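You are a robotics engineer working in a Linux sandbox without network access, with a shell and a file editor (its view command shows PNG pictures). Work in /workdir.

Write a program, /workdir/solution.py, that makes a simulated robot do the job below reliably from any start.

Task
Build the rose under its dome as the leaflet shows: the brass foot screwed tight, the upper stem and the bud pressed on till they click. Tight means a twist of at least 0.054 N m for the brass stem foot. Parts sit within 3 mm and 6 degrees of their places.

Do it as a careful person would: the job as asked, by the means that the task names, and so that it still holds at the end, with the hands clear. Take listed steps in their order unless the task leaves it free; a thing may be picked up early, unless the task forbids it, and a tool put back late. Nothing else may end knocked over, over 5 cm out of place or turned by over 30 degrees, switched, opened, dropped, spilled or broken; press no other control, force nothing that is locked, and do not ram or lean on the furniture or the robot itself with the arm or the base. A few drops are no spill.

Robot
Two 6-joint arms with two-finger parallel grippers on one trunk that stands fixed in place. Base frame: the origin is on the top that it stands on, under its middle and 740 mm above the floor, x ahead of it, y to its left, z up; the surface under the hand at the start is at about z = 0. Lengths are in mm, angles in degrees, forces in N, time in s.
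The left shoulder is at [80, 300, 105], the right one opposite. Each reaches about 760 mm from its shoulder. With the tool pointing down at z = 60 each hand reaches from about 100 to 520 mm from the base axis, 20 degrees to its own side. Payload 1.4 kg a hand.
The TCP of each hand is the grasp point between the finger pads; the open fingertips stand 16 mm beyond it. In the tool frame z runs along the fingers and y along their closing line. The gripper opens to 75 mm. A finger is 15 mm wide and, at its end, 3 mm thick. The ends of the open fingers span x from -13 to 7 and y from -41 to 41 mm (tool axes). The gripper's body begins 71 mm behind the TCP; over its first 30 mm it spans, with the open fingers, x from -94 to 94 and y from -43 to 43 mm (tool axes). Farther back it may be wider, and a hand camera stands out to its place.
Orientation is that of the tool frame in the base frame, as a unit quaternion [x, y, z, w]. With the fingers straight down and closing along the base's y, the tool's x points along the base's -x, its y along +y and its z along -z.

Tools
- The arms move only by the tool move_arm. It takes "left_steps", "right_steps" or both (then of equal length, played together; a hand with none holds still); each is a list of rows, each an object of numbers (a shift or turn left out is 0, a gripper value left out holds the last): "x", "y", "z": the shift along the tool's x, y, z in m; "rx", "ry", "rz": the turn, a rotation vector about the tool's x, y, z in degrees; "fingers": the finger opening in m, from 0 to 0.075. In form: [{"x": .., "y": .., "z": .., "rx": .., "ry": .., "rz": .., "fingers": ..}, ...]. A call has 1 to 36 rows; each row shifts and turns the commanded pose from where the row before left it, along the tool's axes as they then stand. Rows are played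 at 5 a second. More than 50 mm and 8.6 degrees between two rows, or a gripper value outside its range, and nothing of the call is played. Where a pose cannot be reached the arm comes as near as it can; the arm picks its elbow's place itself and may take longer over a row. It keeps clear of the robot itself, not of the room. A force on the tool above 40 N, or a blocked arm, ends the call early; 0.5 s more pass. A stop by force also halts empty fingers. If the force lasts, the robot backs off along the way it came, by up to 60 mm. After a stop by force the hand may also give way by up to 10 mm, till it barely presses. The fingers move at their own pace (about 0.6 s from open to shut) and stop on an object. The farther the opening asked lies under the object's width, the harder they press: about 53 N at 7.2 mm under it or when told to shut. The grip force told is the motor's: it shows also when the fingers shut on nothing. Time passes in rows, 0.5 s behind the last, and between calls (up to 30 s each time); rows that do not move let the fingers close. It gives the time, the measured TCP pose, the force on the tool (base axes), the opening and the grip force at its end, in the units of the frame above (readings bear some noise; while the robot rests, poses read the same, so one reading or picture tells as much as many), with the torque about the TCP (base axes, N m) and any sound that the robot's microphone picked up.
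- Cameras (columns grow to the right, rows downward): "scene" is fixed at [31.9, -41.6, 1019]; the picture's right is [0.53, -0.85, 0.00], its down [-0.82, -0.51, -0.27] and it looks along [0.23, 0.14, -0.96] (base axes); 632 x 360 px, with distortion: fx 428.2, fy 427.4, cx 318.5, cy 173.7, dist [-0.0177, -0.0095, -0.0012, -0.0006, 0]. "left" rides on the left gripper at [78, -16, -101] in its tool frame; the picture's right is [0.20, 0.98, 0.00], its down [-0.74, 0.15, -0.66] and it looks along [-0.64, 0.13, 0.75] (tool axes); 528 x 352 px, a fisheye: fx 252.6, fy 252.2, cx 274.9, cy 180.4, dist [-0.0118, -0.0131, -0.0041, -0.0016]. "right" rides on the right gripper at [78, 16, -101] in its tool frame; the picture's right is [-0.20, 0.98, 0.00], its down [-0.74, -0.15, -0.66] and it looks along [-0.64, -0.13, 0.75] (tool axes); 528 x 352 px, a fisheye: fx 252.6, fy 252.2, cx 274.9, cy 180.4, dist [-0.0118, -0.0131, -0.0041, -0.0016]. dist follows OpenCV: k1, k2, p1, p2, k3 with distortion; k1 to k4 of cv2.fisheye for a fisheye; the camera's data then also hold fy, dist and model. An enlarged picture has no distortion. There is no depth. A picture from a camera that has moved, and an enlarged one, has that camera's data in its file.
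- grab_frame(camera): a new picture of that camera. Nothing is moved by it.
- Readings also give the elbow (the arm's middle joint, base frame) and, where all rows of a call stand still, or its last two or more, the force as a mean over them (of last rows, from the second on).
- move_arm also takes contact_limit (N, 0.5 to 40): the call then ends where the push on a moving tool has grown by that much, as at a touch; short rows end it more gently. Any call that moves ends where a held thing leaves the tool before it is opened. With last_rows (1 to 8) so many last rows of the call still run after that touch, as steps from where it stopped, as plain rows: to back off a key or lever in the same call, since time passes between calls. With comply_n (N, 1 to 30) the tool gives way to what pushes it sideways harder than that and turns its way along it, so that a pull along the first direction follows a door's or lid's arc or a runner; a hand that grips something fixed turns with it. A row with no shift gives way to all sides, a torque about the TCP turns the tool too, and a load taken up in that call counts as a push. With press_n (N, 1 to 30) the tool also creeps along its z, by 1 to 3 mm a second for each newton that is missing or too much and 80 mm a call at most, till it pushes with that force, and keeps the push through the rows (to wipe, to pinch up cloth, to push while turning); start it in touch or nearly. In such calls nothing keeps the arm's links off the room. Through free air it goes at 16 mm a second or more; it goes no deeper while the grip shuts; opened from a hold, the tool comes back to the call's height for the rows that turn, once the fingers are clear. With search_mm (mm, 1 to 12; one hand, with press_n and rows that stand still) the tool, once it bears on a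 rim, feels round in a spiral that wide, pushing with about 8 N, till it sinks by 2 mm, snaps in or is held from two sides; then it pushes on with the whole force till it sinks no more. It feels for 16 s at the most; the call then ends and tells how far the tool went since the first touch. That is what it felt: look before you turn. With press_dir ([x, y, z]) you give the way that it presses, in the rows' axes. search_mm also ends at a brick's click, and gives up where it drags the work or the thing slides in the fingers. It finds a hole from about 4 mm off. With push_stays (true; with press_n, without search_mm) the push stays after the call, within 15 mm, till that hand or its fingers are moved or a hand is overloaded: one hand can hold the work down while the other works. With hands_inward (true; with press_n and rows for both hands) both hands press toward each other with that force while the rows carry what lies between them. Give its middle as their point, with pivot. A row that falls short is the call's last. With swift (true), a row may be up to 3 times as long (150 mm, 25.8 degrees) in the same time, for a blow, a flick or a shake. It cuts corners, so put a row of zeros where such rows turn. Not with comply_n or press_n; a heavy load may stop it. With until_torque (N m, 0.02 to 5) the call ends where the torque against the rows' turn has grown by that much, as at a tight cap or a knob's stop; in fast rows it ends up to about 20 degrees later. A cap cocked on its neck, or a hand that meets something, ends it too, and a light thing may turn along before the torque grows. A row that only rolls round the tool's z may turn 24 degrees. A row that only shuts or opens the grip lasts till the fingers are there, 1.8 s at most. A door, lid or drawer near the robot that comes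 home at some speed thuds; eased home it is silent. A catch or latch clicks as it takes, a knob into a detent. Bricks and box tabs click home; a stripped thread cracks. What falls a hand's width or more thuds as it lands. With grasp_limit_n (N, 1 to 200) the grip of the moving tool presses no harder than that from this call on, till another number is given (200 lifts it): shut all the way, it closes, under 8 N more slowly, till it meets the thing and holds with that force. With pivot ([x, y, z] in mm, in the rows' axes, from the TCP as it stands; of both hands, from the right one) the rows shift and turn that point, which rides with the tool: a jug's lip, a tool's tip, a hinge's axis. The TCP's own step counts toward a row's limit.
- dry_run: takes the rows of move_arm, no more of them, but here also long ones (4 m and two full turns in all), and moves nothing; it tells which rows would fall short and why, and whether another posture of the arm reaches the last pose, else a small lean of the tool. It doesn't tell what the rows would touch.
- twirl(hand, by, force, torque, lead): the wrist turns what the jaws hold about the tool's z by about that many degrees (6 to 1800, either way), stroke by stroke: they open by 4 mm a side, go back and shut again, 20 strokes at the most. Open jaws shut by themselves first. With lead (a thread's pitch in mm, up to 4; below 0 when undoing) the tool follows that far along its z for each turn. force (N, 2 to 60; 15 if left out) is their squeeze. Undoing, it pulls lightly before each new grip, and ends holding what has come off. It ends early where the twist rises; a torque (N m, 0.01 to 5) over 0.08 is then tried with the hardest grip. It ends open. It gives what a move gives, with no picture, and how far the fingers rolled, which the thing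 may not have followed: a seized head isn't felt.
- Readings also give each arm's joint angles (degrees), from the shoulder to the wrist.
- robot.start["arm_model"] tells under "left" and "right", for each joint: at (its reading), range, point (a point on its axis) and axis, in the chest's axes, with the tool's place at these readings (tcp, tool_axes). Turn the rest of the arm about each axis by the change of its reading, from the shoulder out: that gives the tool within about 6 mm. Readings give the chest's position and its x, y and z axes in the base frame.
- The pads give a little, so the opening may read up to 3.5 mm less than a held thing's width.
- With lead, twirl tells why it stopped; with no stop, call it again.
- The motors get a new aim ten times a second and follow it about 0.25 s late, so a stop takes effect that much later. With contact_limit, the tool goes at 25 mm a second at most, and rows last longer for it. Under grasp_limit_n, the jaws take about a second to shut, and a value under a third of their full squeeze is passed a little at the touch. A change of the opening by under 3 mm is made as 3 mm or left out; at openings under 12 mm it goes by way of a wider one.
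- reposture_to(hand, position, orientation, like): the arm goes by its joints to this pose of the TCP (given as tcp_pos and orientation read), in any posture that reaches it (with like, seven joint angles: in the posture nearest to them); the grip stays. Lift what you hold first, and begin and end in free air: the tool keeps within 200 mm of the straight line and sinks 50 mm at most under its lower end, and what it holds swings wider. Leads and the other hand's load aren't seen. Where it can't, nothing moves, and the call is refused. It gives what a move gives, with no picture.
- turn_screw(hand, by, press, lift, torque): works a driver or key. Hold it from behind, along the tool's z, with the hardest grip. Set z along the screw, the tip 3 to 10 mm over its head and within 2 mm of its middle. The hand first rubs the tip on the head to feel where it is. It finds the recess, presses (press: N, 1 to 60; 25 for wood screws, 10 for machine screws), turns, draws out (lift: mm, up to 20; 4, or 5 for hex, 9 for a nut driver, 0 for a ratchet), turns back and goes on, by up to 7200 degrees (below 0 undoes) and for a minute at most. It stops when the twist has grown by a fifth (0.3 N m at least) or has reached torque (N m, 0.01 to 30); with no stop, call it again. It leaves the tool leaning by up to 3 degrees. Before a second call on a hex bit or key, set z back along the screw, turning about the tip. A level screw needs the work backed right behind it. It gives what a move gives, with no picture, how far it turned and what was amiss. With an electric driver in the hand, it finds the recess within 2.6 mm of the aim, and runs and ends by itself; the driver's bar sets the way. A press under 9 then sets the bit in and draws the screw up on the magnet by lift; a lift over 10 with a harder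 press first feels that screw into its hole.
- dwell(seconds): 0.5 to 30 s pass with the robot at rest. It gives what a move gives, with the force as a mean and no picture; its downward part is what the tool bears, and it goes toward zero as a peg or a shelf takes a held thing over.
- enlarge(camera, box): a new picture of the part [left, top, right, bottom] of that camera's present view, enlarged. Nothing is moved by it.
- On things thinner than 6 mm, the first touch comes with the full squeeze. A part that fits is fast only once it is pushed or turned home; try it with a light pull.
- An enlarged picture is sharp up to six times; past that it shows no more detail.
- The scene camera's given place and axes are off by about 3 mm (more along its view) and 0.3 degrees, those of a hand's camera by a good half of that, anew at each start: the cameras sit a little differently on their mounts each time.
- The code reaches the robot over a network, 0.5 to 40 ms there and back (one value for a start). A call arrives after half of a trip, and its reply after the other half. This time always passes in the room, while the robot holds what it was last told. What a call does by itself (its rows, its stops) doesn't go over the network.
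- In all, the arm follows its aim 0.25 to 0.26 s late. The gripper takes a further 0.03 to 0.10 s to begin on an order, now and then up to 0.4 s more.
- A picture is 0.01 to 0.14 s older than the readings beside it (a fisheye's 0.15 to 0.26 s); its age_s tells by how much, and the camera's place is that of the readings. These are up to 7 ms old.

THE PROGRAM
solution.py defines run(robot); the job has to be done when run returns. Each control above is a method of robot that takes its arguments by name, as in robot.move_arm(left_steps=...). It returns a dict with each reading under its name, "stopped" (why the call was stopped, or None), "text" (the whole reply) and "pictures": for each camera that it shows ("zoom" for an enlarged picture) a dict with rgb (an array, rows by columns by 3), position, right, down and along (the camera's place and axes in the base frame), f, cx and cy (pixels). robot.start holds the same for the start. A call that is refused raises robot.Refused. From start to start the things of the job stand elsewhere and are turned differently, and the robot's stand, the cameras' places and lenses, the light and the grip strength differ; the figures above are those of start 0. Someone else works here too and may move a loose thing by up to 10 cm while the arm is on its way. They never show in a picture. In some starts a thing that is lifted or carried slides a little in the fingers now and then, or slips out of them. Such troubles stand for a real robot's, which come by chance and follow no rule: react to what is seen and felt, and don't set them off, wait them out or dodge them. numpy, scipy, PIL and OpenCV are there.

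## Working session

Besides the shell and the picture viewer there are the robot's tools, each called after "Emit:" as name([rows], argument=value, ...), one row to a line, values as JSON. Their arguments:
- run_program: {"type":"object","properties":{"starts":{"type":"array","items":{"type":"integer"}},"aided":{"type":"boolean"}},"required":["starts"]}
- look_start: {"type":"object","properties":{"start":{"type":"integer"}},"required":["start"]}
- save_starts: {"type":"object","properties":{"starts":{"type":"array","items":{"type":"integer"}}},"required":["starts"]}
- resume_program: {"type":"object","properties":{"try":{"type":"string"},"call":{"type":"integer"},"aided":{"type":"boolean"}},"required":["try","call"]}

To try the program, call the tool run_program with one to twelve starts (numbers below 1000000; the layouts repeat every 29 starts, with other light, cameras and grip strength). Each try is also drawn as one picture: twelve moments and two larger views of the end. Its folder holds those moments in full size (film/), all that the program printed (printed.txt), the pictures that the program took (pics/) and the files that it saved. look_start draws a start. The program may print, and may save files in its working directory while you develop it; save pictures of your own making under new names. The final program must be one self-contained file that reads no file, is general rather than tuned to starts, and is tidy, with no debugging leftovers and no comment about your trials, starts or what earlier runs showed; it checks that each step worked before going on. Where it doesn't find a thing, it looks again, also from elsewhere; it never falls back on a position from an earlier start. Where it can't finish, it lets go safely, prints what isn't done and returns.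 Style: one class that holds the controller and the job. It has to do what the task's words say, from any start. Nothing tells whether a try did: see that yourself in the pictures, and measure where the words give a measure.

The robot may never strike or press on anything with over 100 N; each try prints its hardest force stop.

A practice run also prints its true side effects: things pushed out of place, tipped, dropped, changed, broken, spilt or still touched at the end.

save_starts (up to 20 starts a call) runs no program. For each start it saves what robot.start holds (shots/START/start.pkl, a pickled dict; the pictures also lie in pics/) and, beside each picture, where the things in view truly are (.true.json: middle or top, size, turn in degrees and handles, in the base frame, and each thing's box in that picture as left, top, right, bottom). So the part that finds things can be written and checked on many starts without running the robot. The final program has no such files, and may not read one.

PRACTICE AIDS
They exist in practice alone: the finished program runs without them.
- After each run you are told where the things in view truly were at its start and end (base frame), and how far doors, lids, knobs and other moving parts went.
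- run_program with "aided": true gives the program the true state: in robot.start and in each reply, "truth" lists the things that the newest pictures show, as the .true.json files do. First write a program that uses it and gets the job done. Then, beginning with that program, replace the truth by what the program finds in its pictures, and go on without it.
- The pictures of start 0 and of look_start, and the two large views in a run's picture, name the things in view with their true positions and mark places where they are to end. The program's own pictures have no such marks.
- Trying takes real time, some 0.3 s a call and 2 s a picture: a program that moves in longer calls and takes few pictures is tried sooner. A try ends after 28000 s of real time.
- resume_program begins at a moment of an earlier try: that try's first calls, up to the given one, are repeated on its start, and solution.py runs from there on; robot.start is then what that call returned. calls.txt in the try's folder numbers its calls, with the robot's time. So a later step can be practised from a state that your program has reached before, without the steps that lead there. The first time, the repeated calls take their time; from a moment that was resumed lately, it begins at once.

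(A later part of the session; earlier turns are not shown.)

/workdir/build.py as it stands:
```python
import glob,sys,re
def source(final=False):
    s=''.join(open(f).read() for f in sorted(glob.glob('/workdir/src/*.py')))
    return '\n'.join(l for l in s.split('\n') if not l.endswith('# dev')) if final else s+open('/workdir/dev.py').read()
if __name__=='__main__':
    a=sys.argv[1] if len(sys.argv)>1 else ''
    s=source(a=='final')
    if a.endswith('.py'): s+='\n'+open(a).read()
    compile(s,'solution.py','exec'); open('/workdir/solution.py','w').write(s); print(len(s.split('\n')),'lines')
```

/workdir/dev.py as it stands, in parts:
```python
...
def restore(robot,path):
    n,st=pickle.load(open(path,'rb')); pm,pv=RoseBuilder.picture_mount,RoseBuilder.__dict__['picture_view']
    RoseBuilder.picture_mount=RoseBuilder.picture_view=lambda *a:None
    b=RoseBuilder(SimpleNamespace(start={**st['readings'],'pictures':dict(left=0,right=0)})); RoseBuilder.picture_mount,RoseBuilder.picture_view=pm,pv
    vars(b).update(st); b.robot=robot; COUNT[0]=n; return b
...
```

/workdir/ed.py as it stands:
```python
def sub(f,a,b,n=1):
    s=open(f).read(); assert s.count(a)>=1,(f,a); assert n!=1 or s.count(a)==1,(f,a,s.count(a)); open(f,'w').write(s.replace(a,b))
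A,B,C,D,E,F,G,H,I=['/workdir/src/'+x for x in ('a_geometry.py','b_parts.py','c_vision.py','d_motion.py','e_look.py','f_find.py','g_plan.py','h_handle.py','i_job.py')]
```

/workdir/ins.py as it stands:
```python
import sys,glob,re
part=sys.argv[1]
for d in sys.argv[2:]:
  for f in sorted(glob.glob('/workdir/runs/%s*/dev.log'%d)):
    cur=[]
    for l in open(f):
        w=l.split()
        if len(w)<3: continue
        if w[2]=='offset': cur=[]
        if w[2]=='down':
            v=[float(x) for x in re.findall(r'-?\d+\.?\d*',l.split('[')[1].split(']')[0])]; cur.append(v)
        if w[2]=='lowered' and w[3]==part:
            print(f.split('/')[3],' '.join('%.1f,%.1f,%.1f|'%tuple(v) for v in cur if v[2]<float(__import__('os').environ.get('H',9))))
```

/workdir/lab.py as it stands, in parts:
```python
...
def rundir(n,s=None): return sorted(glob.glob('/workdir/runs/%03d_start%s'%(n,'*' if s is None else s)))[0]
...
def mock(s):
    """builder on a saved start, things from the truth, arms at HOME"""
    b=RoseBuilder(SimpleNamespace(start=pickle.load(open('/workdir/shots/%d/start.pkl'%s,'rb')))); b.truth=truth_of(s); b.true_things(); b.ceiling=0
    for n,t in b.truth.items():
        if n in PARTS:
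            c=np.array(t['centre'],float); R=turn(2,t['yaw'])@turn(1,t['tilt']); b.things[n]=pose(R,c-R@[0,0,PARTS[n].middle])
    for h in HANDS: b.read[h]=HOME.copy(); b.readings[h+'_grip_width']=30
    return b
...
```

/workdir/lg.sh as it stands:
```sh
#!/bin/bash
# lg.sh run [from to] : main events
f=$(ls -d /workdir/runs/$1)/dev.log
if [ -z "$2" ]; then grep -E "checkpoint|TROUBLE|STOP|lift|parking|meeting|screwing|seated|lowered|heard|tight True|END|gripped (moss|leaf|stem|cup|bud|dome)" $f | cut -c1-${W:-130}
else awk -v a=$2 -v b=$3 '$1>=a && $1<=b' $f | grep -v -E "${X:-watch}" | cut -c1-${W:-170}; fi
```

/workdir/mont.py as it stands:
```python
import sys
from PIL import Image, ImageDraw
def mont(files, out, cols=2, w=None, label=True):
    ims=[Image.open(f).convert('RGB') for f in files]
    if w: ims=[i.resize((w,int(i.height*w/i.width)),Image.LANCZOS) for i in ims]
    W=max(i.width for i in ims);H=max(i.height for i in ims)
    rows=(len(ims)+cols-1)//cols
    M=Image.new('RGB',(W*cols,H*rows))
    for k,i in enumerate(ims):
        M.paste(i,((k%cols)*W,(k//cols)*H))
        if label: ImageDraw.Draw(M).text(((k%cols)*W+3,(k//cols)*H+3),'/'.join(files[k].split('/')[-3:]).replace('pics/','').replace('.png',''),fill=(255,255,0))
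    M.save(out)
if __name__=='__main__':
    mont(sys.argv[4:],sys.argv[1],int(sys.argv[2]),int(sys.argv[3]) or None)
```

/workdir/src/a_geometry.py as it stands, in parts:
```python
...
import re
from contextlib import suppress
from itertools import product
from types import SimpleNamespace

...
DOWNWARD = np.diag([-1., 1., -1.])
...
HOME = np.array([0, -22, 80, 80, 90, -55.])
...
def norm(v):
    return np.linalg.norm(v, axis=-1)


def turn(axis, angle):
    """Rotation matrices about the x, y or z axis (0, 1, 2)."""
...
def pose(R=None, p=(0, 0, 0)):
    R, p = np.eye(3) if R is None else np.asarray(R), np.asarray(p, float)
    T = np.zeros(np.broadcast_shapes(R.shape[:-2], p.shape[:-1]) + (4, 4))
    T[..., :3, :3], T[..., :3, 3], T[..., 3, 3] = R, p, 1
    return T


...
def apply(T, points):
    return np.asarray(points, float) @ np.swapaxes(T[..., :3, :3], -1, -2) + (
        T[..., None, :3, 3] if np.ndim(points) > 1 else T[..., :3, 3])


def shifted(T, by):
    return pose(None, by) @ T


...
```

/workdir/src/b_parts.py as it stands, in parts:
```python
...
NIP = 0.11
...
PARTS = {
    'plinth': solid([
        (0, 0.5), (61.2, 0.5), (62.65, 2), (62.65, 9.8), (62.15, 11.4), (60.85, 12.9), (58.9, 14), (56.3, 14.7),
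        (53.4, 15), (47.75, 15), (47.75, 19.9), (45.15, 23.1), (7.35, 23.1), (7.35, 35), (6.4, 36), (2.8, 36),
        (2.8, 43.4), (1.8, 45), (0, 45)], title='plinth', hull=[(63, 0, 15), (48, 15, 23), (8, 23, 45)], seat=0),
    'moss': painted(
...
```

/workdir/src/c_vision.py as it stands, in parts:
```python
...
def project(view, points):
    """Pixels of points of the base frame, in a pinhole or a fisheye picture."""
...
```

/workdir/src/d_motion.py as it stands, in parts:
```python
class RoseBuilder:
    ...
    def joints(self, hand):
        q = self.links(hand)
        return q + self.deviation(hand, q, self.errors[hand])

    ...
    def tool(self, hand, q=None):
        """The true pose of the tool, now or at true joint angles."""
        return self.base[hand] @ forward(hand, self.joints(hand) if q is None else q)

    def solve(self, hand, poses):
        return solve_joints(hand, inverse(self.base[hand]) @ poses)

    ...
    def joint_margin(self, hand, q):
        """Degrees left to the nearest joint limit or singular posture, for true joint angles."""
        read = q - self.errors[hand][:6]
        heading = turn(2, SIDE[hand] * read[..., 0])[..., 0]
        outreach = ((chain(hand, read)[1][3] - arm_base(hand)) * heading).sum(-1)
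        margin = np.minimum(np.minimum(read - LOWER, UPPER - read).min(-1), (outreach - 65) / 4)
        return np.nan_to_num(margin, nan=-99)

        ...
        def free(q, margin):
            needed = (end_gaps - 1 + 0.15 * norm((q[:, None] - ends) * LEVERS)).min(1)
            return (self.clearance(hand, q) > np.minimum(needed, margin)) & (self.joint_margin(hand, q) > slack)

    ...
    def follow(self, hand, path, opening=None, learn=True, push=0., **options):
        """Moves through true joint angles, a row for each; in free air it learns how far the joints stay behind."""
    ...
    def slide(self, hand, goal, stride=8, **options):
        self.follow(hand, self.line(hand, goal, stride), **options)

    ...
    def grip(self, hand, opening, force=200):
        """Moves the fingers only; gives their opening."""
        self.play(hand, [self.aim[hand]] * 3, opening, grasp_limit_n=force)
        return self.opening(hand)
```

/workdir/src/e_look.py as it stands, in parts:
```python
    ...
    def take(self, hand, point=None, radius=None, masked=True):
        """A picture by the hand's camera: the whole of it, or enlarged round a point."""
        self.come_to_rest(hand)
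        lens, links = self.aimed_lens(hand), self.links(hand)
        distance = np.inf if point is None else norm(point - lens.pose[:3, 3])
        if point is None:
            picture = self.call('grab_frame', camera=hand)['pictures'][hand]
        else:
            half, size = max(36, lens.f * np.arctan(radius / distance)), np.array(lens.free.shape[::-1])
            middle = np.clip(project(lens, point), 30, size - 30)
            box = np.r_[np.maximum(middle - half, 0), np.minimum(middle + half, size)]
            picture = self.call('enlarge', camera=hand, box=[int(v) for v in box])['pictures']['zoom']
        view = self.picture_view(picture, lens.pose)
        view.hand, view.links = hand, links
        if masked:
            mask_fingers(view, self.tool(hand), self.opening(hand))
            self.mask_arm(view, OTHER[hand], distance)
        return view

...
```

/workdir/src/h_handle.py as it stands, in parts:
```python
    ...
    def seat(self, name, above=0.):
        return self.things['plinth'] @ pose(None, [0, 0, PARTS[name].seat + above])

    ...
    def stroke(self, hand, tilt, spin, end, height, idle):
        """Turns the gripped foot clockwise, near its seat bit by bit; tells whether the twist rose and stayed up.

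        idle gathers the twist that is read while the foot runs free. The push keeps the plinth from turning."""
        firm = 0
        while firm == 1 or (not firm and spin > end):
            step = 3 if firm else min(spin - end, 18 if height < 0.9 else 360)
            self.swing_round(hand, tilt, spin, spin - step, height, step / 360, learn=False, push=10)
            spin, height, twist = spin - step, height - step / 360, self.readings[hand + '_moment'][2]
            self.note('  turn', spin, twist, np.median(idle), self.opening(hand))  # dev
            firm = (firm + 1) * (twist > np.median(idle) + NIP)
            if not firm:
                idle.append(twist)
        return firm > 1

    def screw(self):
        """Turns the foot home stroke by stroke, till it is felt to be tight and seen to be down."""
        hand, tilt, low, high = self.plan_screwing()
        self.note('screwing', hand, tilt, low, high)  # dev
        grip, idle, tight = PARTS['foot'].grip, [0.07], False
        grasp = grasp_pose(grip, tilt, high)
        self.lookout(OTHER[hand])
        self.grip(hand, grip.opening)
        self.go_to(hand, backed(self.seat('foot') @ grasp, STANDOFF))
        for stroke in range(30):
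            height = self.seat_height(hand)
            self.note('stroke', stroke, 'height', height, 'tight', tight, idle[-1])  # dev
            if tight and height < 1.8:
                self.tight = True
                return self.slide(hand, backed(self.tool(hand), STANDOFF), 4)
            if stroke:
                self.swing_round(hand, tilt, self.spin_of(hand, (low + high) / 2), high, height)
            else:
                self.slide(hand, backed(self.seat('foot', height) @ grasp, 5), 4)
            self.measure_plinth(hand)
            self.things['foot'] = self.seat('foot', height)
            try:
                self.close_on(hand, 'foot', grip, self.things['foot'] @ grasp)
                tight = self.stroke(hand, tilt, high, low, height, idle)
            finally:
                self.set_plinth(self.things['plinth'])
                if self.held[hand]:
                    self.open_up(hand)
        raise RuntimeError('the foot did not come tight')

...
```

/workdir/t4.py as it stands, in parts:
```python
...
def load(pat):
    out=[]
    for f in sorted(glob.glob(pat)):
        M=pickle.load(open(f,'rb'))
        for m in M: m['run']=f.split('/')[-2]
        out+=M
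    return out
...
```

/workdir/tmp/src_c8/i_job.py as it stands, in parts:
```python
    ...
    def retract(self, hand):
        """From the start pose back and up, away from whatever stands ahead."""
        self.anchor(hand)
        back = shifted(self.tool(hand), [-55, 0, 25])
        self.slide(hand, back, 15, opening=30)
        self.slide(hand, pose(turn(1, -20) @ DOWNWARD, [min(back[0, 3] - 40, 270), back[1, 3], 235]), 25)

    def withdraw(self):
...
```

```bash
cd /workdir; cat > tmp/t1.py <<'EOF'
exec(open('/workdir/lab.py').read())
b=mock(1)
for x in (190,210,230,250,270):
    for z,t in ((150,0),(190,-10),(235,-20)):
        q=b.solve('right',pose(turn(1,t)@DOWNWARD,[x,-293,z])); print(x,z,q,b.joint_margin('right',q))
print(b.tool('right',HOME))
EOF
python tmp/t1.py; for s in 31 35 42; do echo == $s; W=110 ./lg.sh 044_start$s; done
```

```text
190 150 [  2.48 -20.43 115.81  85.39  89.97   2.48] 2.6099809554204967
190 190 [  2.97 -26.76 108.89  88.65  90.48   2.93] -0.6533159517836964
190 235 [  3.71 -30.45  99.6   91.66  91.22   3.5 ] -3.658936965788641
210 150 [  2.23 -16.07 112.95  83.89  89.97   2.23] 4.114988098407466
210 190 [  2.61 -22.71 106.8   86.69  90.42   2.58] 1.3082317638937866
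210 235 [  3.17 -26.86  98.25  89.41  91.04   2.99] -1.4131463623048717
230 150 [  2.02 -11.72 109.77  82.73  89.97   2.02] 5.274428239897361
230 190 [  2.34 -18.63 104.37  85.03  90.37   2.31] 2.969935225520331
230 235 [  2.77 -23.17  96.54  87.42  90.91   2.62] 0.579147608631331
250 150 [  1.85  -7.4  106.26  81.91  89.98   1.85] 6.090744514381569
250 190 [  2.11 -14.5  101.6   83.68  90.34   2.08] 4.323955219309937
250 235 [  2.46 -19.39  94.48  85.69  90.81   2.32] 2.3051211865248433
270 150 [  1.71  -3.08 102.41  81.43  89.98   1.71] 6.565831609315822
270 190 [  1.93 -10.34  98.48  82.64  90.31   1.9 ] 5.363346327079185
270 235 [  2.21 -15.52  92.06  84.25  90.73   2.09] 3.75207880673058
[[  -0.42   -0.6     0.68  296.69]
 [  -0.82    0.57    0.   -336.68]
 [  -0.39   -0.56   -0.73  337.03]
 [   0.      0.      0.      1.  ]]
== 31
158   374 checkpoint moss 158
167   389 lift moss left tilt 0 score 15.36 direct True
180   417 gripped moss left 55.20 miss [0.7  0.5  0.33]
217   485 lowered moss -0.58
223   494 seated moss [-0.37  0.79 -1.08] 0.31
223   494 checkpoint foot 223
231   509 lift foot right tilt -255 score 29.25 direct True
248   540 meeting foot [235.79 -47.    59.11] tilt 0.00 apart 20.86 n 397 [15.09]
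282   616 parking foot [251.45 -55.14   9.  ] 95.59
301   655 lift foot left tilt 0 score 22.62 direct True
341   736 lowered foot 3.57
347   744 seated foot [ 0.25 -0.08  4.23] 0.76
347   744 screwing left 0 260.00 430.00
474  1021 stroke 9 height -0.59 tight True 0.12
475  1025 checkpoint leaf 475
482  1040 lift leaf left tilt 6 score 20.68 direct True
493  1063 gripped leaf left 13.30 miss [0.57 0.   0.91]
518  1110 lowered leaf 3.40
524  1118 seated leaf [-0.92  1.    1.34] 0.59
524  1118 checkpoint stem 524
530  1129 lift stem right tilt -85 score 26.16 direct True
548  1165 gripped stem right 12.70 miss [-0.46 -0.1   0.48]
550  1168 meeting stem [ 309.24 -184.6    84.19] tilt 0.00 apart 10.23 n 381 [14.87]
587  1249 gripped stem left 15.90 miss [1.26 0.73 1.39]
597  1273 parking stem [251.45 -55.14   9.  ] 93.38
624  1325 lift stem left tilt 12 score 29.31 direct True
639  1354 gripped stem left 15.50 miss [-0.15 -0.33  0.34]
665  1399 lowered stem 1.34
678  1423 checkpoint cup 678
686  1436 lift cup left tilt 12 score 14.48 direct True
698  1461 gripped cup left 56.80 miss [-0.75 -0.43 -0.71]
727  1519 lowered cup -0.36
733  1528 seated cup [-0.01 -0.11  0.15] 0.86
733  1528 checkpoint bud 733
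739  1539 lift bud left tilt 18 score 24.63 direct True
751  1566 gripped bud left 36.40 miss [-0.23  0.56 -0.52]
778  1615 lowered bud 1.27
789  1636 checkpoint dome 789
795  1646 lift dome left tilt 53 score 28.60 direct True
809  1674 gripped dome left 22.80 miss [-0.27 -0.49  0.1 ]
875  1798 lowered dome 1.05
881  1807 seated dome [ 0.79 -0.53  0.01] 0.34
888  1827 END ['moss', 'foot', 'leaf', 'stem', 'cup', 'bud', 'dome']
== 35
 92   229 TROUBLE the dome has been moved
204   477 checkpoint moss 204
211   488 lift moss right tilt 0 score 15.36 direct True
227   520 gripped moss right 56.00 miss [0.3  0.   0.22]
255   577 lowered moss -0.14
261   585 seated moss [-0.32  0.07 -1.02] 0.88
261   585 checkpoint foot 261
271   602 lift foot right tilt 130 score 0.90 direct False
290   638 parking foot [ 324.43 -288.81   20.5 ] 95.97
312   684 lift foot right tilt -255 score 21.80 direct True
328   710 meeting foot [265.12 -22.74  58.37] tilt 0.00 apart 20.49 n 537 [16.76]
367   796 parking foot [284.05 107.1    9.  ] 94.69
386   831 lift foot right tilt 0 score 13.54 direct True
423   916 lowered foot 3.65
429   924 seated foot [0.53 0.41 3.28] 0.22
429   924 screwing right -6 390.00 530.00
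575  1236 stroke 11 height -0.68 tight True 0.12
576  1240 checkpoint leaf 576
585  1254 lift leaf left tilt 12 score 3.27 direct True
597  1282 gripped leaf left 13.50 miss [-1.12  0.24  0.86]
625  1346 lowered leaf 4.62
631  1355 seated leaf [-0.09  0.97  1.25] 0.64
631  1355 checkpoint stem 631
640  1373 lift stem right tilt -85 score 9.94 direct True
654  1399 gripped stem right 13.10 miss [-0.19 -0.01  0.34]
656  1402 meeting stem [370.96 152.21 121.57] tilt 0.00 apart 10.76 n 354 [10.38]
685  1463 gripped stem left 16.10 miss [-0.06  0.65 -0.33]
696  1492 parking stem [264.93 217.64   9.  ] 91.53
710  1527 lift stem left tilt 18 score 26.24 direct True
723  1557 gripped stem left 15.90 miss [-0.16  0.25 -0.39]
753  1617 lowered stem -0.21
765  1639 checkpoint cup 765
773  1653 lift cup left tilt 0 score 22.59 direct False
787  1684 gripped cup left 55.40 miss [-0.3  -0.3  -0.26]
789  1688 parking cup [370.29  38.82   9.  ] 93.24
806  1726 lift cup right tilt 12 score 15.30 direct True
829  1779 gripped cup right 55.30 miss [-0.41 -0.77 -0.53]
860  1844 lowered cup 1.02
866  1853 seated cup [-0.37 -0.73 -0.02] 2.90
866  1853 checkpoint bud 866
872  1864 lift bud right tilt 18 score 23.02 direct True
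888  1896 gripped bud right 36.10 miss [-0.44  0.08 -0.33]
908  1933 lowered bud 1.92
918  1951 checkpoint dome 918
924  1962 lift dome right tilt 53 score 26.03 direct True
939  1990 gripped dome right 23.00 miss [0.19 0.38 0.11]
988  2086 lowered dome 0.28
994  2095 seated dome [0.83 1.41 0.84] 0.54
998  2109 END ['moss', 'foot', 'leaf', 'stem', 'cup', 'bud', 'dome']
== 42
156   376 checkpoint moss 156
163   388 lift moss right tilt 0 score 15.36 direct True
182   426 gripped moss right 56.40 miss [-0.13 -0.1  -0.01]
203   467 lowered moss 0.21
209   476 seated moss [-0.45 -0.17 -1.12] 0.73
209   476 checkpoint foot 209
218   489 lift foot right tilt -105 score 23.20 direct True
239   529 meeting foot [ 202.03 -198.75   78.53] tilt 0.00 apart 27.34 n 517 [8.46]
279   623 parking foot [296.12  16.09   9.  ] 95.92
304   675 lift foot right tilt 0 score 25.71 direct True
348   764 lowered foot 2.41
354   772 seated foot [0.38 0.31 3.87] 0.62
354   772 screwing right 0 350.00 500.00
516  1127 stroke 11 height -0.73 tight True 0.10
517  1131 checkpoint leaf 517
528  1148 lift leaf left tilt 0 score 28.61 direct False
540  1174 gripped leaf left 13.30 miss [-1.67 -0.62  0.98]
542  1177 parking leaf [298.42  60.03   9.  ] 95.23
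558  1214 lift leaf right tilt 6 score 19.47 direct True
574  1257 gripped leaf right 13.30 miss [0.16 0.5  2.04]
599  1308 lowered leaf 3.97
605  1317 seated leaf [ 0.03 -0.35  0.34] 0.24
605  1317 checkpoint stem 605
612  1329 lift stem right tilt -85 score 24.61 direct True
630  1363 gripped stem right 12.20 miss [ 0.46 -0.49 -0.15]
632  1367 meeting stem [415.53 -10.75  76.63] tilt 0.00 apart 11.16 n 421 [12.85]
656  1420 gripped stem left 15.60 miss [ 0.06 -0.95  0.95]
666  1445 parking stem [298.42  60.03   9.  ] 95.22
689  1494 lift stem right tilt 6 score 13.30 direct True
710  1539 gripped stem right 15.60 miss [-0.2  -0.29 -0.19]
738  1588 lowered stem 1.37
748  1608 checkpoint cup 748
755  1618 lift cup right tilt 12 score 16.28 direct True
776  1663 gripped cup right 57.80 miss [-0.02 -1.41 -0.48]
804  1718 lowered cup 0.96
810  1727 seated cup [-0.19 -0.08  1.15] 1.49
810  1727 checkpoint bud 810
816  1738 lift bud right tilt 24 score 29.66 direct True
837  1781 gripped bud right 36.00 miss [ 0.34 -0.45 -0.16]
859  1823 lowered bud 1.14
869  1842 checkpoint dome 869
874  1849 lift dome right tilt 53 score 28.87 direct True
886  1873 gripped dome right 23.10 miss [ 0.01 -0.04 -0.53]
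934  1967 lowered dome 1.13
940  1975 seated dome [-0.99  1.08  1.05] 0.37
944  1990 END ['moss', 'foot', 'leaf', 'stem', 'cup', 'bud', 'dome']
```

```bash
cd /workdir; for s in 31 35 42; do echo == $s; grep -E "stroke|  turn " runs/044_start$s/dev.log | awk '{if($3=="stroke") printf "\nS%s h%s:", $4,$6; else printf " %s/%s", int($4),$5}'; echo; done; for s in 31 35 42; do python ins.py cup 044_start$s; done 2>&1 | head -60
```

```text
== 31

S0 h3.72: 260/0.04
S1 h3.16: 260/0.06
S2 h2.95: 260/0.06
S3 h2.11: 260/0.02
S4 h1.81: 260/0.08
S5 h1.45: 260/0.07
S6 h0.81: 412/0.05 394/0.06 376/0.06 358/0.04 340/0.06 322/0.09 304/0.07 286/0.06 268/0.05 260/0.05
S7 h0.60: 412/0.06 394/0.03 376/0.05 358/0.06 340/0.06 322/0.04 304/0.06 286/0.04 268/0.07 260/0.12
S8 h-0.22: 412/0.17 409/0.18
S9 h-0.59:
== 35

S0 h3.49: 390/0.04
S1 h2.86: 390/0.06
S2 h2.73: 390/0.08
S3 h2.32: 390/0.05
S4 h1.84: 390/0.09
S5 h1.56: 390/0.06
S6 h1.29: 390/0.03
S7 h1.00: 390/0.07
S8 h0.74: 512/0.07 494/0.09 476/0.08 458/0.07 440/0.09 422/0.06 404/0.05 390/0.04
S9 h0.52: 512/0.10 494/0.07 476/0.09 458/0.09 440/0.05 422/0.08 404/0.03 390/0.05
S10 h-0.16: 512/0.04 494/0.05 476/0.07 458/0.12 440/0.33 437/0.26
S11 h-0.68:
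== 42

S0 h3.61: 350/0.09
S1 h2.54: 350/0.08
S2 h2.34: 350/0.04
S3 h1.74: 350/0.02
S4 h1.50: 350/0.06
S5 h1.11: 350/0.06
S6 h0.51: 482/0.06 464/0.08 446/0.03 428/0.03 410/0.05 392/0.08 374/0.05 356/0.06 350/0.06
S7 h0.27: 482/0.04 464/0.05 446/0.09 428/0.07 410/0.06 392/0.08 374/0.10 356/0.08 350/0.01
S8 h0.00: 482/0.07 464/0.03 446/0.04 428/0.06 410/0.07 392/0.06 374/0.05 356/0.07 350/0.06
S9 h-0.32: 482/0.06 464/0.05 446/0.04 428/0.07 410/0.06 392/0.05 374/0.04 356/0.09 350/0.02
S10 h-0.70: 482/0.07 464/0.10 446/0.28 443/0.25
S11 h-0.73:
044_start31 0.9,-0.4,8.7| 0.1,-0.1,6.6| 0.4,-0.8,4.4| 1.2,-0.8,2.2| 0.1,-1.0,-0.4|
044_start35 0.1,-0.1,8.8| -0.4,0.6,7.7| -0.4,0.4,7.5| -0.3,0.3,7.3| -0.8,-1.2,5.4| -0.6,-0.9,3.9| -0.4,-0.6,2.2| -0.3,-0.9,2.1| -0.5,-0.8,1.1| -0.5,-0.9,1.3| -0.4,-0.9,1.2| -0.3,-0.8,1.0|
044_start42 0.5,0.5,8.1| -0.1,0.9,6.4| -0.4,-0.7,3.6| -0.5,0.2,1.9| 0.1,-0.4,1.0| 0.1,-0.2,1.0| 0.1,-0.1,1.0| 0.1,-0.1,1.0|
```

```bash
cd /workdir; cat > tmp/t1.py <<'EOF'
exec(open('/workdir/lab.py').read())
for s in (31,35,42):
    d=rundir(44,s); out=[]
    for l in open(d+'/dev.log'):
        p=l.split()
        if len(p)>2 and p[2]=='stroke':
            c=int(p[0]); f=d+'/view%04d.pk'%c; t=pickle.load(open(f,'rb'))['truth']; out.append((t['foot']['yaw'],t['plinth']['yaw'],t['foot']['centre'][2],float(p[5])))
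    a=np.array(out); print(s,'turned',(-np.diff(a[:,0]-a[:,1]))%360,'plinth',a[:,1],'z',a[:,2])
EOF
python tmp/t1.py; grep -E "  turn |gripped foot" runs/044_start31/dev.log | tail -16
```

```text
31 turned [169. 179. 181. 179. 181. 178. 184. 176.  14.] plinth [90. 90. 90. 90. 90. 90. 89. 90. 89. 89.] z [77. 77. 76. 76. 75. 75. 74. 74. 73. 73.]
35 turned [145. 136. 135. 135. 135. 135. 135. 136. 134. 135.  79.] plinth [-180. -180. -180. -180. -180. -180. -180. -180. -180. -180. -180. -180.] z [77. 77. 76. 76. 76. 75. 75. 74. 74. 74. 73. 73.]
42 turned [149. 139. 147. 151. 150. 136. 135. 136. 134. 137.  26.] plinth [ -97.  -97.  -97.  -97.  -97.  -97.  -97.  -97.  -97.  -97.  -97. -100.] z [77. 77. 76. 76. 75. 75. 75. 74. 74. 74. 73. 73.]
435   944   turn 268.00 0.05 0.06 16.90
436   946   turn 260.00 0.05 0.06 16.90
447   967 gripped foot left 17.30 miss [ 0.02 -0.23 -0.06]
448   970   turn 412.00 0.06 0.06 17.10
449   972   turn 394.00 0.03 0.06 16.90
450   975   turn 376.00 0.05 0.06 16.90
451   978   turn 358.00 0.06 0.06 16.90
452   981   turn 340.00 0.06 0.06 16.90
453   983   turn 322.00 0.04 0.06 16.90
454   986   turn 304.00 0.06 0.06 16.90
455   989   turn 286.00 0.04 0.06 16.90
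456   992   turn 268.00 0.07 0.06 16.90
457   994   turn 260.00 0.12 0.06 16.90
467  1012 gripped foot left 17.60 miss [0.09 0.5  0.08]
468  1015   turn 412.00 0.17 0.06 17.90
469  1018   turn 409.00 0.18 0.06 18.00
```

```bash
cd /workdir; cat > tmp/e1.py <<'EOF'
exec(open('/workdir/ed.py').read())
sub(I,'''        back = shifted(self.tool(hand), [-55, 0, 25])
        self.slide(hand, back, 15, opening=30)
        self.slide(hand, pose(turn(1, -20) @ DOWNWARD, [min(back[0, 3] - 40, 270), back[1, 3], 235]), 25)
''','''        x, y, z = self.tool(hand)[:3, 3]
        back = pose(DOWNWARD, [max(x - 55, min(x, 230)), y, min(z + 25, 155)])
        up = pose(turn(1, -25) @ DOWNWARD, [np.clip(x - 95, 245, 270), y, 235])
        for goal, stride in ((back, 15), (up, 25)):
            count = 2 + int(norm(goal[:3, 3] - self.tool(hand)[:3, 3]) / stride)
            self.follow(hand, np.linspace(self.joints(hand), self.solve(hand, goal), count)[1:], 30)
''')
sub(H,'''            if not firm:
                idle.append(twist)
''','''            if height > 0.9 or twist < np.median(idle) + NIP / 2:
                idle.append(twist)
''')
sub(H,'''        grip, idle, tight = PARTS['foot'].grip, [0.07], False
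''','''        grip, idle, tight = copy(PARTS['foot'].grip), [0.07], False
''')
sub(H,'''            self.things['foot'] = self.seat('foot', height)
            try:
''','''            self.things['foot'] = self.seat('foot', height)
            grip.force += 2 * (stroke > 13)
            try:
''')
sub(A,"from contextlib import suppress\n","from contextlib import suppress\nfrom copy import copy\n")
EOF
python tmp/e1.py; python build.py; cat > tmp/t1.py <<'EOF'
exec(open('/workdir/lab.py').read())
b=mock(1)
for x,z in ((308,124),(400,105),(400,128),(250,125),(450,125)):
    back=pose(DOWNWARD,[max(x-55,min(x,230)),-293,min(z+25,155)]); up=pose(turn(1,-25)@DOWNWARD,[np.clip(x-95,245,270),-293,235])
    q=b.solve('right',np.array([back,up])); print(x,q,b.joint_margin('right',q),b.tool('right',np.linspace(*q,4))[:,[0,2],3].ravel())
EOF
python tmp/t1.py; grep -n "raise\|1019" runs/044_start35/dev.log | head; ./lg.sh 044_start35 60 125 | head -40
```

```text
2177 lines
308 [[  1.83  -6.77 105.95  81.59  89.98   1.83]
 [  2.77 -24.77  98.51  82.05  91.14   2.52]] [6.41 5.95] [253.   149.   254.89 176.88 252.29 205.79 245.   235.  ]
400 [[  1.32  13.1   89.54  78.13  89.98   1.32]
 [  2.39 -20.03  96.01  79.8   90.98   2.18]] [9.87 8.2 ] [345.   130.   325.51 171.01 300.05 206.28 270.   235.  ]
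400 [[  1.32  13.51  83.79  83.47  89.98   1.32]
 [  2.39 -20.03  96.01  79.8   90.98   2.18]] [4.53 8.2 ] [345.   153.   323.38 186.27 297.93 213.72 270.   235.  ]
250 [[  2.02 -11.72 109.77  82.73  89.97   2.02]
 [  2.77 -24.77  98.51  82.05  91.14   2.52]] [5.27 5.95] [230.   150.   239.38 176.12 244.52 204.68 245.   235.  ]
450 [[  1.15  25.52  68.38  86.86  89.98   1.15]
 [  2.39 -20.03  96.01  79.8   90.98   2.18]] [1.14 8.2 ] [395.   150.   357.42 192.29 314.34 220.78 270.   235.  ]
  68   178 calibration 12 spots 2 cost 48.35 max 11.46 [ 0.    0.45 -1.04] [-0.82 -2.41 -2.44] [259.   -94.35]
  77   198 calibration 13 spots 2 cost 51.05 max 10.83 [ 0.03  0.47 -0.61] [-0.82 -2.41 -2.44] [259.17 -94.21]
 92   229 dome 0.45 dome left q 0.64 like 0.00 shown 1.00 [ 376.75 -161.1     9.89] tilt 0.17 shift [ 2.75 -5.1   0.89] turn 0.17
 92   229 TROUBLE the dome has been moved
 104   257 calibration 14 spots 2 cost 52.38 max 11.14 [ 0.05  0.51 -0.58] [-0.82 -2.41 -2.44] [259.29 -94.07]
 119   285 calibration 15 spots 2 cost 52.57 max 11.17 [ 0.07  0.5  -0.58] [-0.82 -2.41 -2.44] [259.26 -94.08]
```

```bash
cd /workdir; X=zzzz W=190 ./lg.sh 044_start35 0 204 | grep -v "^ .*watch.* 0\.[5-9]" | head -60; cd runs/044_start35;  ls v00*plinth*
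```

```text
  16    36 calibration 1 spots 1 cost 0.05 max 0.09 [-0.23  0.45 -0.4 ] [0. 0. 0.] [263.12 -93.72]
  19    44 calibration 2 spots 1 cost 0.53 max 0.43 [-0.42  0.28 -0.93] [0. 0. 0.] [260.58 -95.45]
  25    62 calibration 3 spots 1 cost 27.66 max 11.85 [-1.09 -0.01 -1.9 ] [0. 0. 0.] [257.43 -98.05]
  25    62 calibration 3 spots 2 cost 22.73 max 7.95 [-0.58  0.52 -0.31] [ 0. -0.  0.] [ 265.84 -104.65]
  34    76 calibration 4 spots 2 cost 23.99 max 8.40 [-0.67  0.62 -0.32] [ 0.56 -0.66 -0.05] [ 267.39 -103.52]
  37    84 calibration 5 spots 2 cost 28.50 max 10.37 [-0.74  0.27 -1.14] [-0.14 -1.58 -2.26] [260.81 -99.34]
  40    92 calibration 6 spots 2 cost 30.74 max 11.12 [-0.77  0.14 -1.47] [-0.61 -2.07 -2.73] [258.24 -97.43]
  44   102 calibration 7 spots 2 cost 33.07 max 11.23 [-0.78  0.13 -1.51] [-0.69 -2.12 -2.17] [258.   -97.09]
  46   111 calibration 8 spots 2 cost 38.70 max 11.11 [-0.85  0.44 -1.13] [-0.75 -2.07 -2.12] [259.58 -95.4 ]
  48   116 calibration 9 spots 2 cost 39.39 max 10.98 [-0.67  0.42 -1.1 ] [-0.74 -2.08 -2.12] [259.37 -95.59]
  53   138 calibration 10 spots 2 cost 41.74 max 10.99 [-0.66  0.41 -1.11] [-0.79 -2.41 -2.31] [258.42 -95.14]
  55   144 calibration 11 spots 2 cost 43.91 max 10.99 [-0.66  0.41 -1.11] [-0.8  -2.41 -2.43] [258.59 -95.22]
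 55   144 furniture [324. -48.   0.] 0.46 [504. -42.   0.] 0.59
 57   144 dome 0.47 dome left q 0.65 like 0.00 shown 1.00 [ 396.09 -136.21    9.69] tilt 0.18 shift [ 4.09 -6.21  0.69] turn 0.18
  68   178 calibration 12 spots 2 cost 48.35 max 11.46 [ 0.    0.45 -1.04] [-0.82 -2.41 -2.44] [259.   -94.35]
  77   198 calibration 13 spots 2 cost 51.05 max 10.83 [ 0.03  0.47 -0.61] [-0.82 -2.41 -2.44] [259.17 -94.21]
  90   229 watch left dome 0.21 1.00 [-1.05 -1.23  0.48]
 92   229 dome 0.45 dome left q 0.64 like 0.00 shown 1.00 [ 376.75 -161.1     9.89] tilt 0.17 shift [ 2.75 -5.1   0.89] turn 0.17
 92   229 TROUBLE the dome has been moved
 104   257 calibration 14 spots 2 cost 52.38 max 11.14 [ 0.05  0.51 -0.58] [-0.82 -2.41 -2.44] [259.29 -94.07]
 119   285 calibration 15 spots 2 cost 52.57 max 11.17 [ 0.07  0.5  -0.58] [-0.82 -2.41 -2.44] [259.26 -94.08]
 136   326 calibration 16 spots 2 cost 55.62 max 11.19 [ 0.07  0.5  -0.58] [-1.   -2.25 -2.36] [260.23 -94.42]
 141   335 watch left dome 0.48 1.00 [-0.18  1.77 -1.03]
 145   343 calibration 17 spots 2 cost 55.94 max 11.19 [ 0.07  0.5  -0.58] [-1.03 -2.26 -2.34] [260.22 -94.41]
145   343 blob [414.  96.] 0.85
 146   343 watch left dome 0.49 1.00 [-0.12  1.84 -1.17]
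155   366 inspect cup left q 0.60 like 0.92 shown 1.00 [404.03  96.78   7.58] tilt 2.44 shift [ -9.97   0.78 -13.42] turn 2.44
155   366 inspect cup left q 0.60 like 0.92 shown 1.00 [404.03  96.78   7.58] tilt 2.44 shift [ -9.97   0.78 -13.42] turn 2.44
155   366 blob [276.  52.] 0.85
159   375 inspect moss left q 0.58 like 0.93 shown 1.00 [278.28  50.89   8.9 ] tilt 0.68 shift [  2.28  -1.11 -12.1 ] turn 0.68
159   375 inspect moss left q 0.58 like 0.93 shown 1.00 [278.28  50.89   8.9 ] tilt 0.68 shift [  2.28  -1.11 -12.1 ] turn 0.68
159   375 blob [248. 282.] 0.59
165   392 inspect leaf left q 0.76 like 0.92 shown 1.00 [246.77 283.76   1.87] tilt 7.18 shift [ -1.23   1.76 -10.13] turn 7.18
165   392 inspect leaf left q 0.76 like 0.92 shown 1.00 [246.77 283.76   1.87] tilt 7.18 shift [ -1.23   1.76 -10.13] turn 7.18
165   392 blob [194.  66.] 0.55
169   402 inspect bud left q 0.64 like 0.88 shown 1.00 [196.4   61.76   5.53] tilt 0.89 shift [  2.4   -4.24 -15.47] turn 0.89
169   402 inspect bud left q 0.64 like 0.88 shown 1.00 [196.4   61.76   5.53] tilt 0.89 shift [  2.4   -4.24 -15.47] turn 0.89
169   402 blob [ 204. -230.] 0.31
187   442 inspect stem right q 0.69 like 0.84 shown 1.00 [ 198.74 -211.84   14.63] tilt 85.74 shift [-5.26 18.16 -6.37] turn 85.74
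187   442 inspect stem left q 0.69 like 0.84 shown 1.00 [ 198.74 -211.84   14.63] tilt 85.74 shift [-5.26 18.16 -6.37] turn 85.74
187   442 blob [ 282. -188.] 0.23
204   477 inspect foot right q 0.68 like 0.72 shown 1.00 [ 268.41 -197.24   19.28] tilt 97.30 shift [-13.59  -9.24  -1.72] turn 97.30
204   477 inspect foot right q 0.68 like 0.72 shown 1.00 [ 268.41 -197.24   19.28] tilt 97.30 shift [-13.59  -9.24  -1.72] turn 97.30
204   477 checkpoint moss 204
v0016_002_plinth.jpg
v0019_003_plinth.jpg
v0025_004_plinth.jpg
v0034_006_plinth.jpg
v0037_007_plinth.jpg
v0040_008_plinth.jpg
v0044_009_plinth.jpg
v0046_010_plinth.jpg
v0048_011_plinth.jpg
v0053_012_plinth.jpg
v0055_013_plinth.jpg
v0068_015_plinth.jpg
v0077_016_plinth.jpg
```

```bash
cd /workdir/runs/044_start35; python ../../mont.py ../../tmp/m1.png 4 400 v0016*.jpg v0019*.jpg v0025*.jpg v0034*plinth.jpg; grep -h calibration ../04[034]*/dev.log | awk '{if($4==1 && NR>1) print last; last=$0} END{print last}' | cut -c1-100
```

```text
 113   277 calibration 16 spots 1 cost 26.60 max 2.27 [-0.18  3.86 -2.1 ] [-0.61 -1.07  0.6 ] [310.7
  99   258 calibration 14 spots 1 cost 26.97 max 2.47 [-1.46 -2.01  1.97] [0.88 1.31 0.4 ] [213.18  
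 104   263 calibration 16 spots 1 cost 22.00 max 2.39 [ 2.6  -1.51 -0.84] [ 1.38  1.75 -4.32] [308.9
 107   263 calibration 15 spots 1 cost 18.42 max 1.22 [ 1.24  3.28 -3.44] [-0.13  0.37  3.49] [310.2
 105   258 calibration 16 spots 1 cost 17.88 max 2.86 [-0.59  0.06  2.04] [-3.56  0.89  2.21] [304.1
 115   280 calibration 15 spots 1 cost 27.63 max 2.08 [-0.09 -1.54 -0.87] [-0.16 -0.87  1.47] [287.7
 145   343 calibration 17 spots 2 cost 55.94 max 11.19 [ 0.07  0.5  -0.58] [-1.03 -2.26 -2.34] [260.
 108   273 calibration 14 spots 1 cost 17.84 max 2.11 [-0.58  1.41  3.74] [-0.28  2.05  3.97] [ 321.
```

View /workdir/tmp/m1.png

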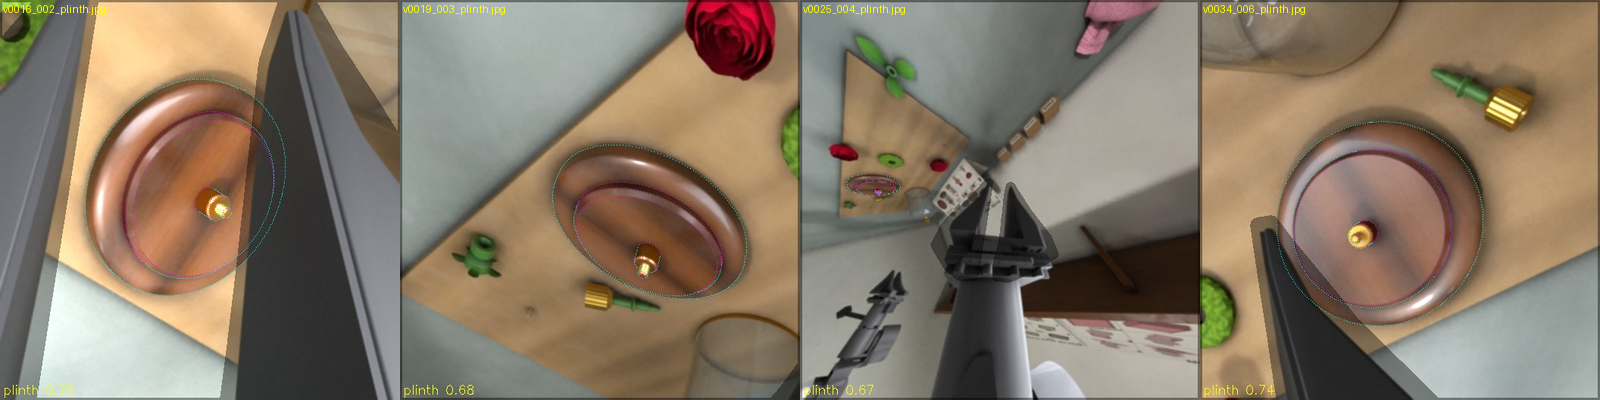

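```bash
cd /workdir; cat > tmp/t1.py <<'EOF'
exec(open('/workdir/lab.py').read())
rows=[]
for d in sorted(glob.glob('runs/04[34]*')):
    log={}
    for l in open(d+'/dev.log'):
        p=l.split(); log.setdefault(int(p[0]),[]).append(' '.join(p[2:7]))
    n=0;bad=[]
    for f in sorted(glob.glob(d+'/view*.pk')):
        v=pickle.load(open(f,'rb'))
        if v['dist'] is None:
            n+=1; off=np.degrees(np.arctan(norm(v['centre']-264)/v['f'])); rows.append((off,v['f'],*v['centre']))
            if v['f']<330: bad.append((v['call'],int(v['f']),int(off),log.get(v['call'],['?'])))
    print(d,n,len(bad),bad[:4])
r=np.array(rows)
for a in range(0,70,8): m=(r[:,0]>=a)&(r[:,0]<a+8); print(a,m.sum(),np.percentile(r[m,1],[0,10,50,90]) if m.any() else '')
EOF
python tmp/t1.py | cut -c1-420
```

```text
runs/043_start29 344 66 [(25, 254, 57, ['calibration 3 spots 1 cost']), (44, 242, 56, ['calibration 6 spots 1 cost']), (66, 210, 51, ['watch right plinth 0.63 1.00', 'watch right dome 0.63 1.00']), (68, 210, 51, ['watch right plinth 0.62 1.00', 'watch right dome 0.64 1.00'])]
runs/043_start33 308 43 [(65, 216, 52, ['watch right plinth 0.74 1.00', 'watch right dome 0.71 1.00']), (67, 216, 52, ['watch right plinth 0.74 1.00', 'watch right dome 0.72 1.00']), (70, 216, 52, ['watch right plinth 0.72 1.00', 'watch right dome 0.72 1.00']), (72, 216, 52, ['watch right plinth 0.72 1.00', 'watch right dome 0.71 1.00'])]
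runs/043_start36 306 120 [(44, 256, 57, ['calibration 7 spots 1 cost']), (65, 238, 55, ['watch right plinth 0.75 1.00', 'watch right dome 0.76 1.00']), (67, 238, 55, ['watch right plinth 0.76 1.00', 'watch right dome 0.76 1.00']), (70, 238, 55, ['watch right plinth 0.73 1.00', 'watch right dome 0.76 1.00'])]
runs/043_start41 376 132 [(26, 244, 56, ['calibration 4 spots 1 cost']), (45, 255, 57, ['calibration 8 spots 1 cost']), (69, 231, 54, ['watch right plinth 0.86 1.00', 'watch right dome 0.79 1.00']), (71, 231, 54, ['watch right plinth 0.85 1.00', 'watch right dome 0.80 1.00'])]
runs/044_start30 0 0 []
runs/044_start31 272 105 [(26, 258, 57, ['calibration 4 spots 1 cost']), (67, 209, 51, ['watch right plinth 0.62 1.00', 'watch right dome 0.64 1.00']), (69, 209, 51, ['watch right plinth 0.62 1.00', 'watch right dome 0.64 1.00']), (72, 209, 51, ['watch right plinth 0.65 1.00', 'watch right dome 0.66 1.00'])]
runs/044_start35 299 133 [(25, 123, 0, ['calibration 3 spots 1 cost', 'calibration 3 spots 2 cost']), (44, 260, 58, ['calibration 7 spots 2 cost']), (64, 234, 55, ['watch right plinth 0.75 1.00', 'watch right dome 0.66 1.00']), (66, 234, 55, ['watch right plinth 0.73 1.00', 'watch right dome 0.64 1.00'])]
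runs/044_start42 283 117 [(45, 272, 58, ['calibration 6 spots 1 cost']), (69, 251, 57, ['watch right plinth 0.76 1.00', 'watch right dome 0.69 1.00']), (72, 251, 57, ['watch right plinth 0.75 1.00', 'watch right dome 0.70 1.00']), (74, 251, 57, ['watch right plinth 0.75 1.00', 'watch right dome 0.70 1.00'])]
0 587 [123.1 123.1 123.1 833.9]
8 487 [ 410.2   435.2   818.   1265.52]
16 293 [ 405.8   426.    559.5  1029.98]
24 236 [252.6 510.3 633.7 723.4]
32 109 [243.9 445.6 937.1 978. ]
40 54 [540.5 628.9 639.9 653.1]
48 391 [208.9 209.6 233.2 358.9]
56 31 [242.  251.5 252.  256.7]
64 0 
```

```bash
cd /workdir; cat > tmp/t1.py <<'EOF'
exec(open('/workdir/lab.py').read())
for d in sorted(glob.glob('runs/04[34]*')):
    if 'start30' in d: continue
    b=restore(None,d+'/cp_moss.pk'); seen=set(); out=[]
    w={}
    for l in open(d+'/dev.log'):
        p=l.split()
        if p[2]=='watch': w.setdefault(int(p[0]),[]).append(p[4])
    for c,names in w.items():
        v=pickle.load(open(d+'/view%04d.pk'%c,'rb')); lens=b.lens[v['hand']]; lens.pose=v['pose']
        pts=np.array([apply(v['things'][n],[0,0,PARTS[n].middle]) for n in names]); point=pts.mean(0); radius=norm(pts[0]-pts[-1])/2+100
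        half=max(36,lens.f*np.arctan(radius/norm(point-lens.pose[:3,3]))); size=np.array([528,352]); mid=np.clip(project(lens,point),30,size-30)
        box=np.r_[np.maximum(mid-half,0),np.minimum(mid+half,size)]; cor=np.array([box[[0,1]],box[[2,1]],box[[0,3]],box[[2,3]]]); a=np.degrees(norm(cor-lens.centre).max()/lens.f)
        k=(v['hand'][0],int(a),int(v['f']/10)*10)
        if k not in seen: seen.add(k); out.append(k)
    print(d,len(w),sorted(out))
EOF
python tmp/t1.py | cut -c1-420
```

```text
runs/043_start29 108 [('l', 54, 620), ('l', 54, 630), ('l', 54, 640), ('l', 54, 650), ('l', 67, 250), ('l', 68, 120), ('l', 69, 120), ('r', 63, 200), ('r', 63, 210), ('r', 64, 200), ('r', 64, 210)]
runs/043_start33 100 [('l', 56, 590), ('l', 60, 340), ('l', 60, 350), ('l', 60, 360), ('r', 62, 210), ('r', 67, 210)]
runs/043_start36 120 [('l', 56, 600), ('l', 56, 610), ('l', 63, 120), ('l', 64, 120), ('r', 70, 230), ('r', 70, 240)]
runs/043_start41 129 [('l', 60, 460), ('l', 63, 120), ('l', 64, 120), ('l', 65, 120), ('r', 69, 220), ('r', 69, 230), ('r', 70, 230)]
runs/044_start31 106 [('l', 67, 120), ('l', 68, 120), ('r', 59, 510), ('r', 59, 520), ('r', 64, 200), ('r', 65, 200), ('r', 65, 210)]
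runs/044_start35 128 [('l', 61, 220), ('l', 63, 120), ('l', 64, 120), ('r', 70, 230)]
runs/044_start42 117 [('l', 59, 540), ('l', 62, 120), ('l', 63, 120), ('l', 64, 120), ('r', 68, 250)]
```

```bash
cd /workdir; cat > tmp/e1.py <<'EOF'
exec(open('/workdir/ed.py').read())
sub(E,'''            half, size = max(36, lens.f * np.arctan(radius / distance)), np.array(lens.free.shape[::-1])
            middle = np.clip(project(lens, point), 30, size - 30)
            box = np.r_[np.maximum(middle - half, 0), np.minimum(middle + half, size)]
''','''            half = max(36, lens.f * np.arctan(radius / distance))
            low, high = np.maximum(lens.centre - lens.f, 0), np.minimum(lens.centre + lens.f, lens.free.shape[::-1])
            middle = np.clip(project(lens, point), low + 30, high - 30)
            box = np.r_[np.maximum(middle - half, low), np.minimum(middle + half, high)]
''')
EOF
python tmp/e1.py; python build.py
```

```text
2178 lines
```

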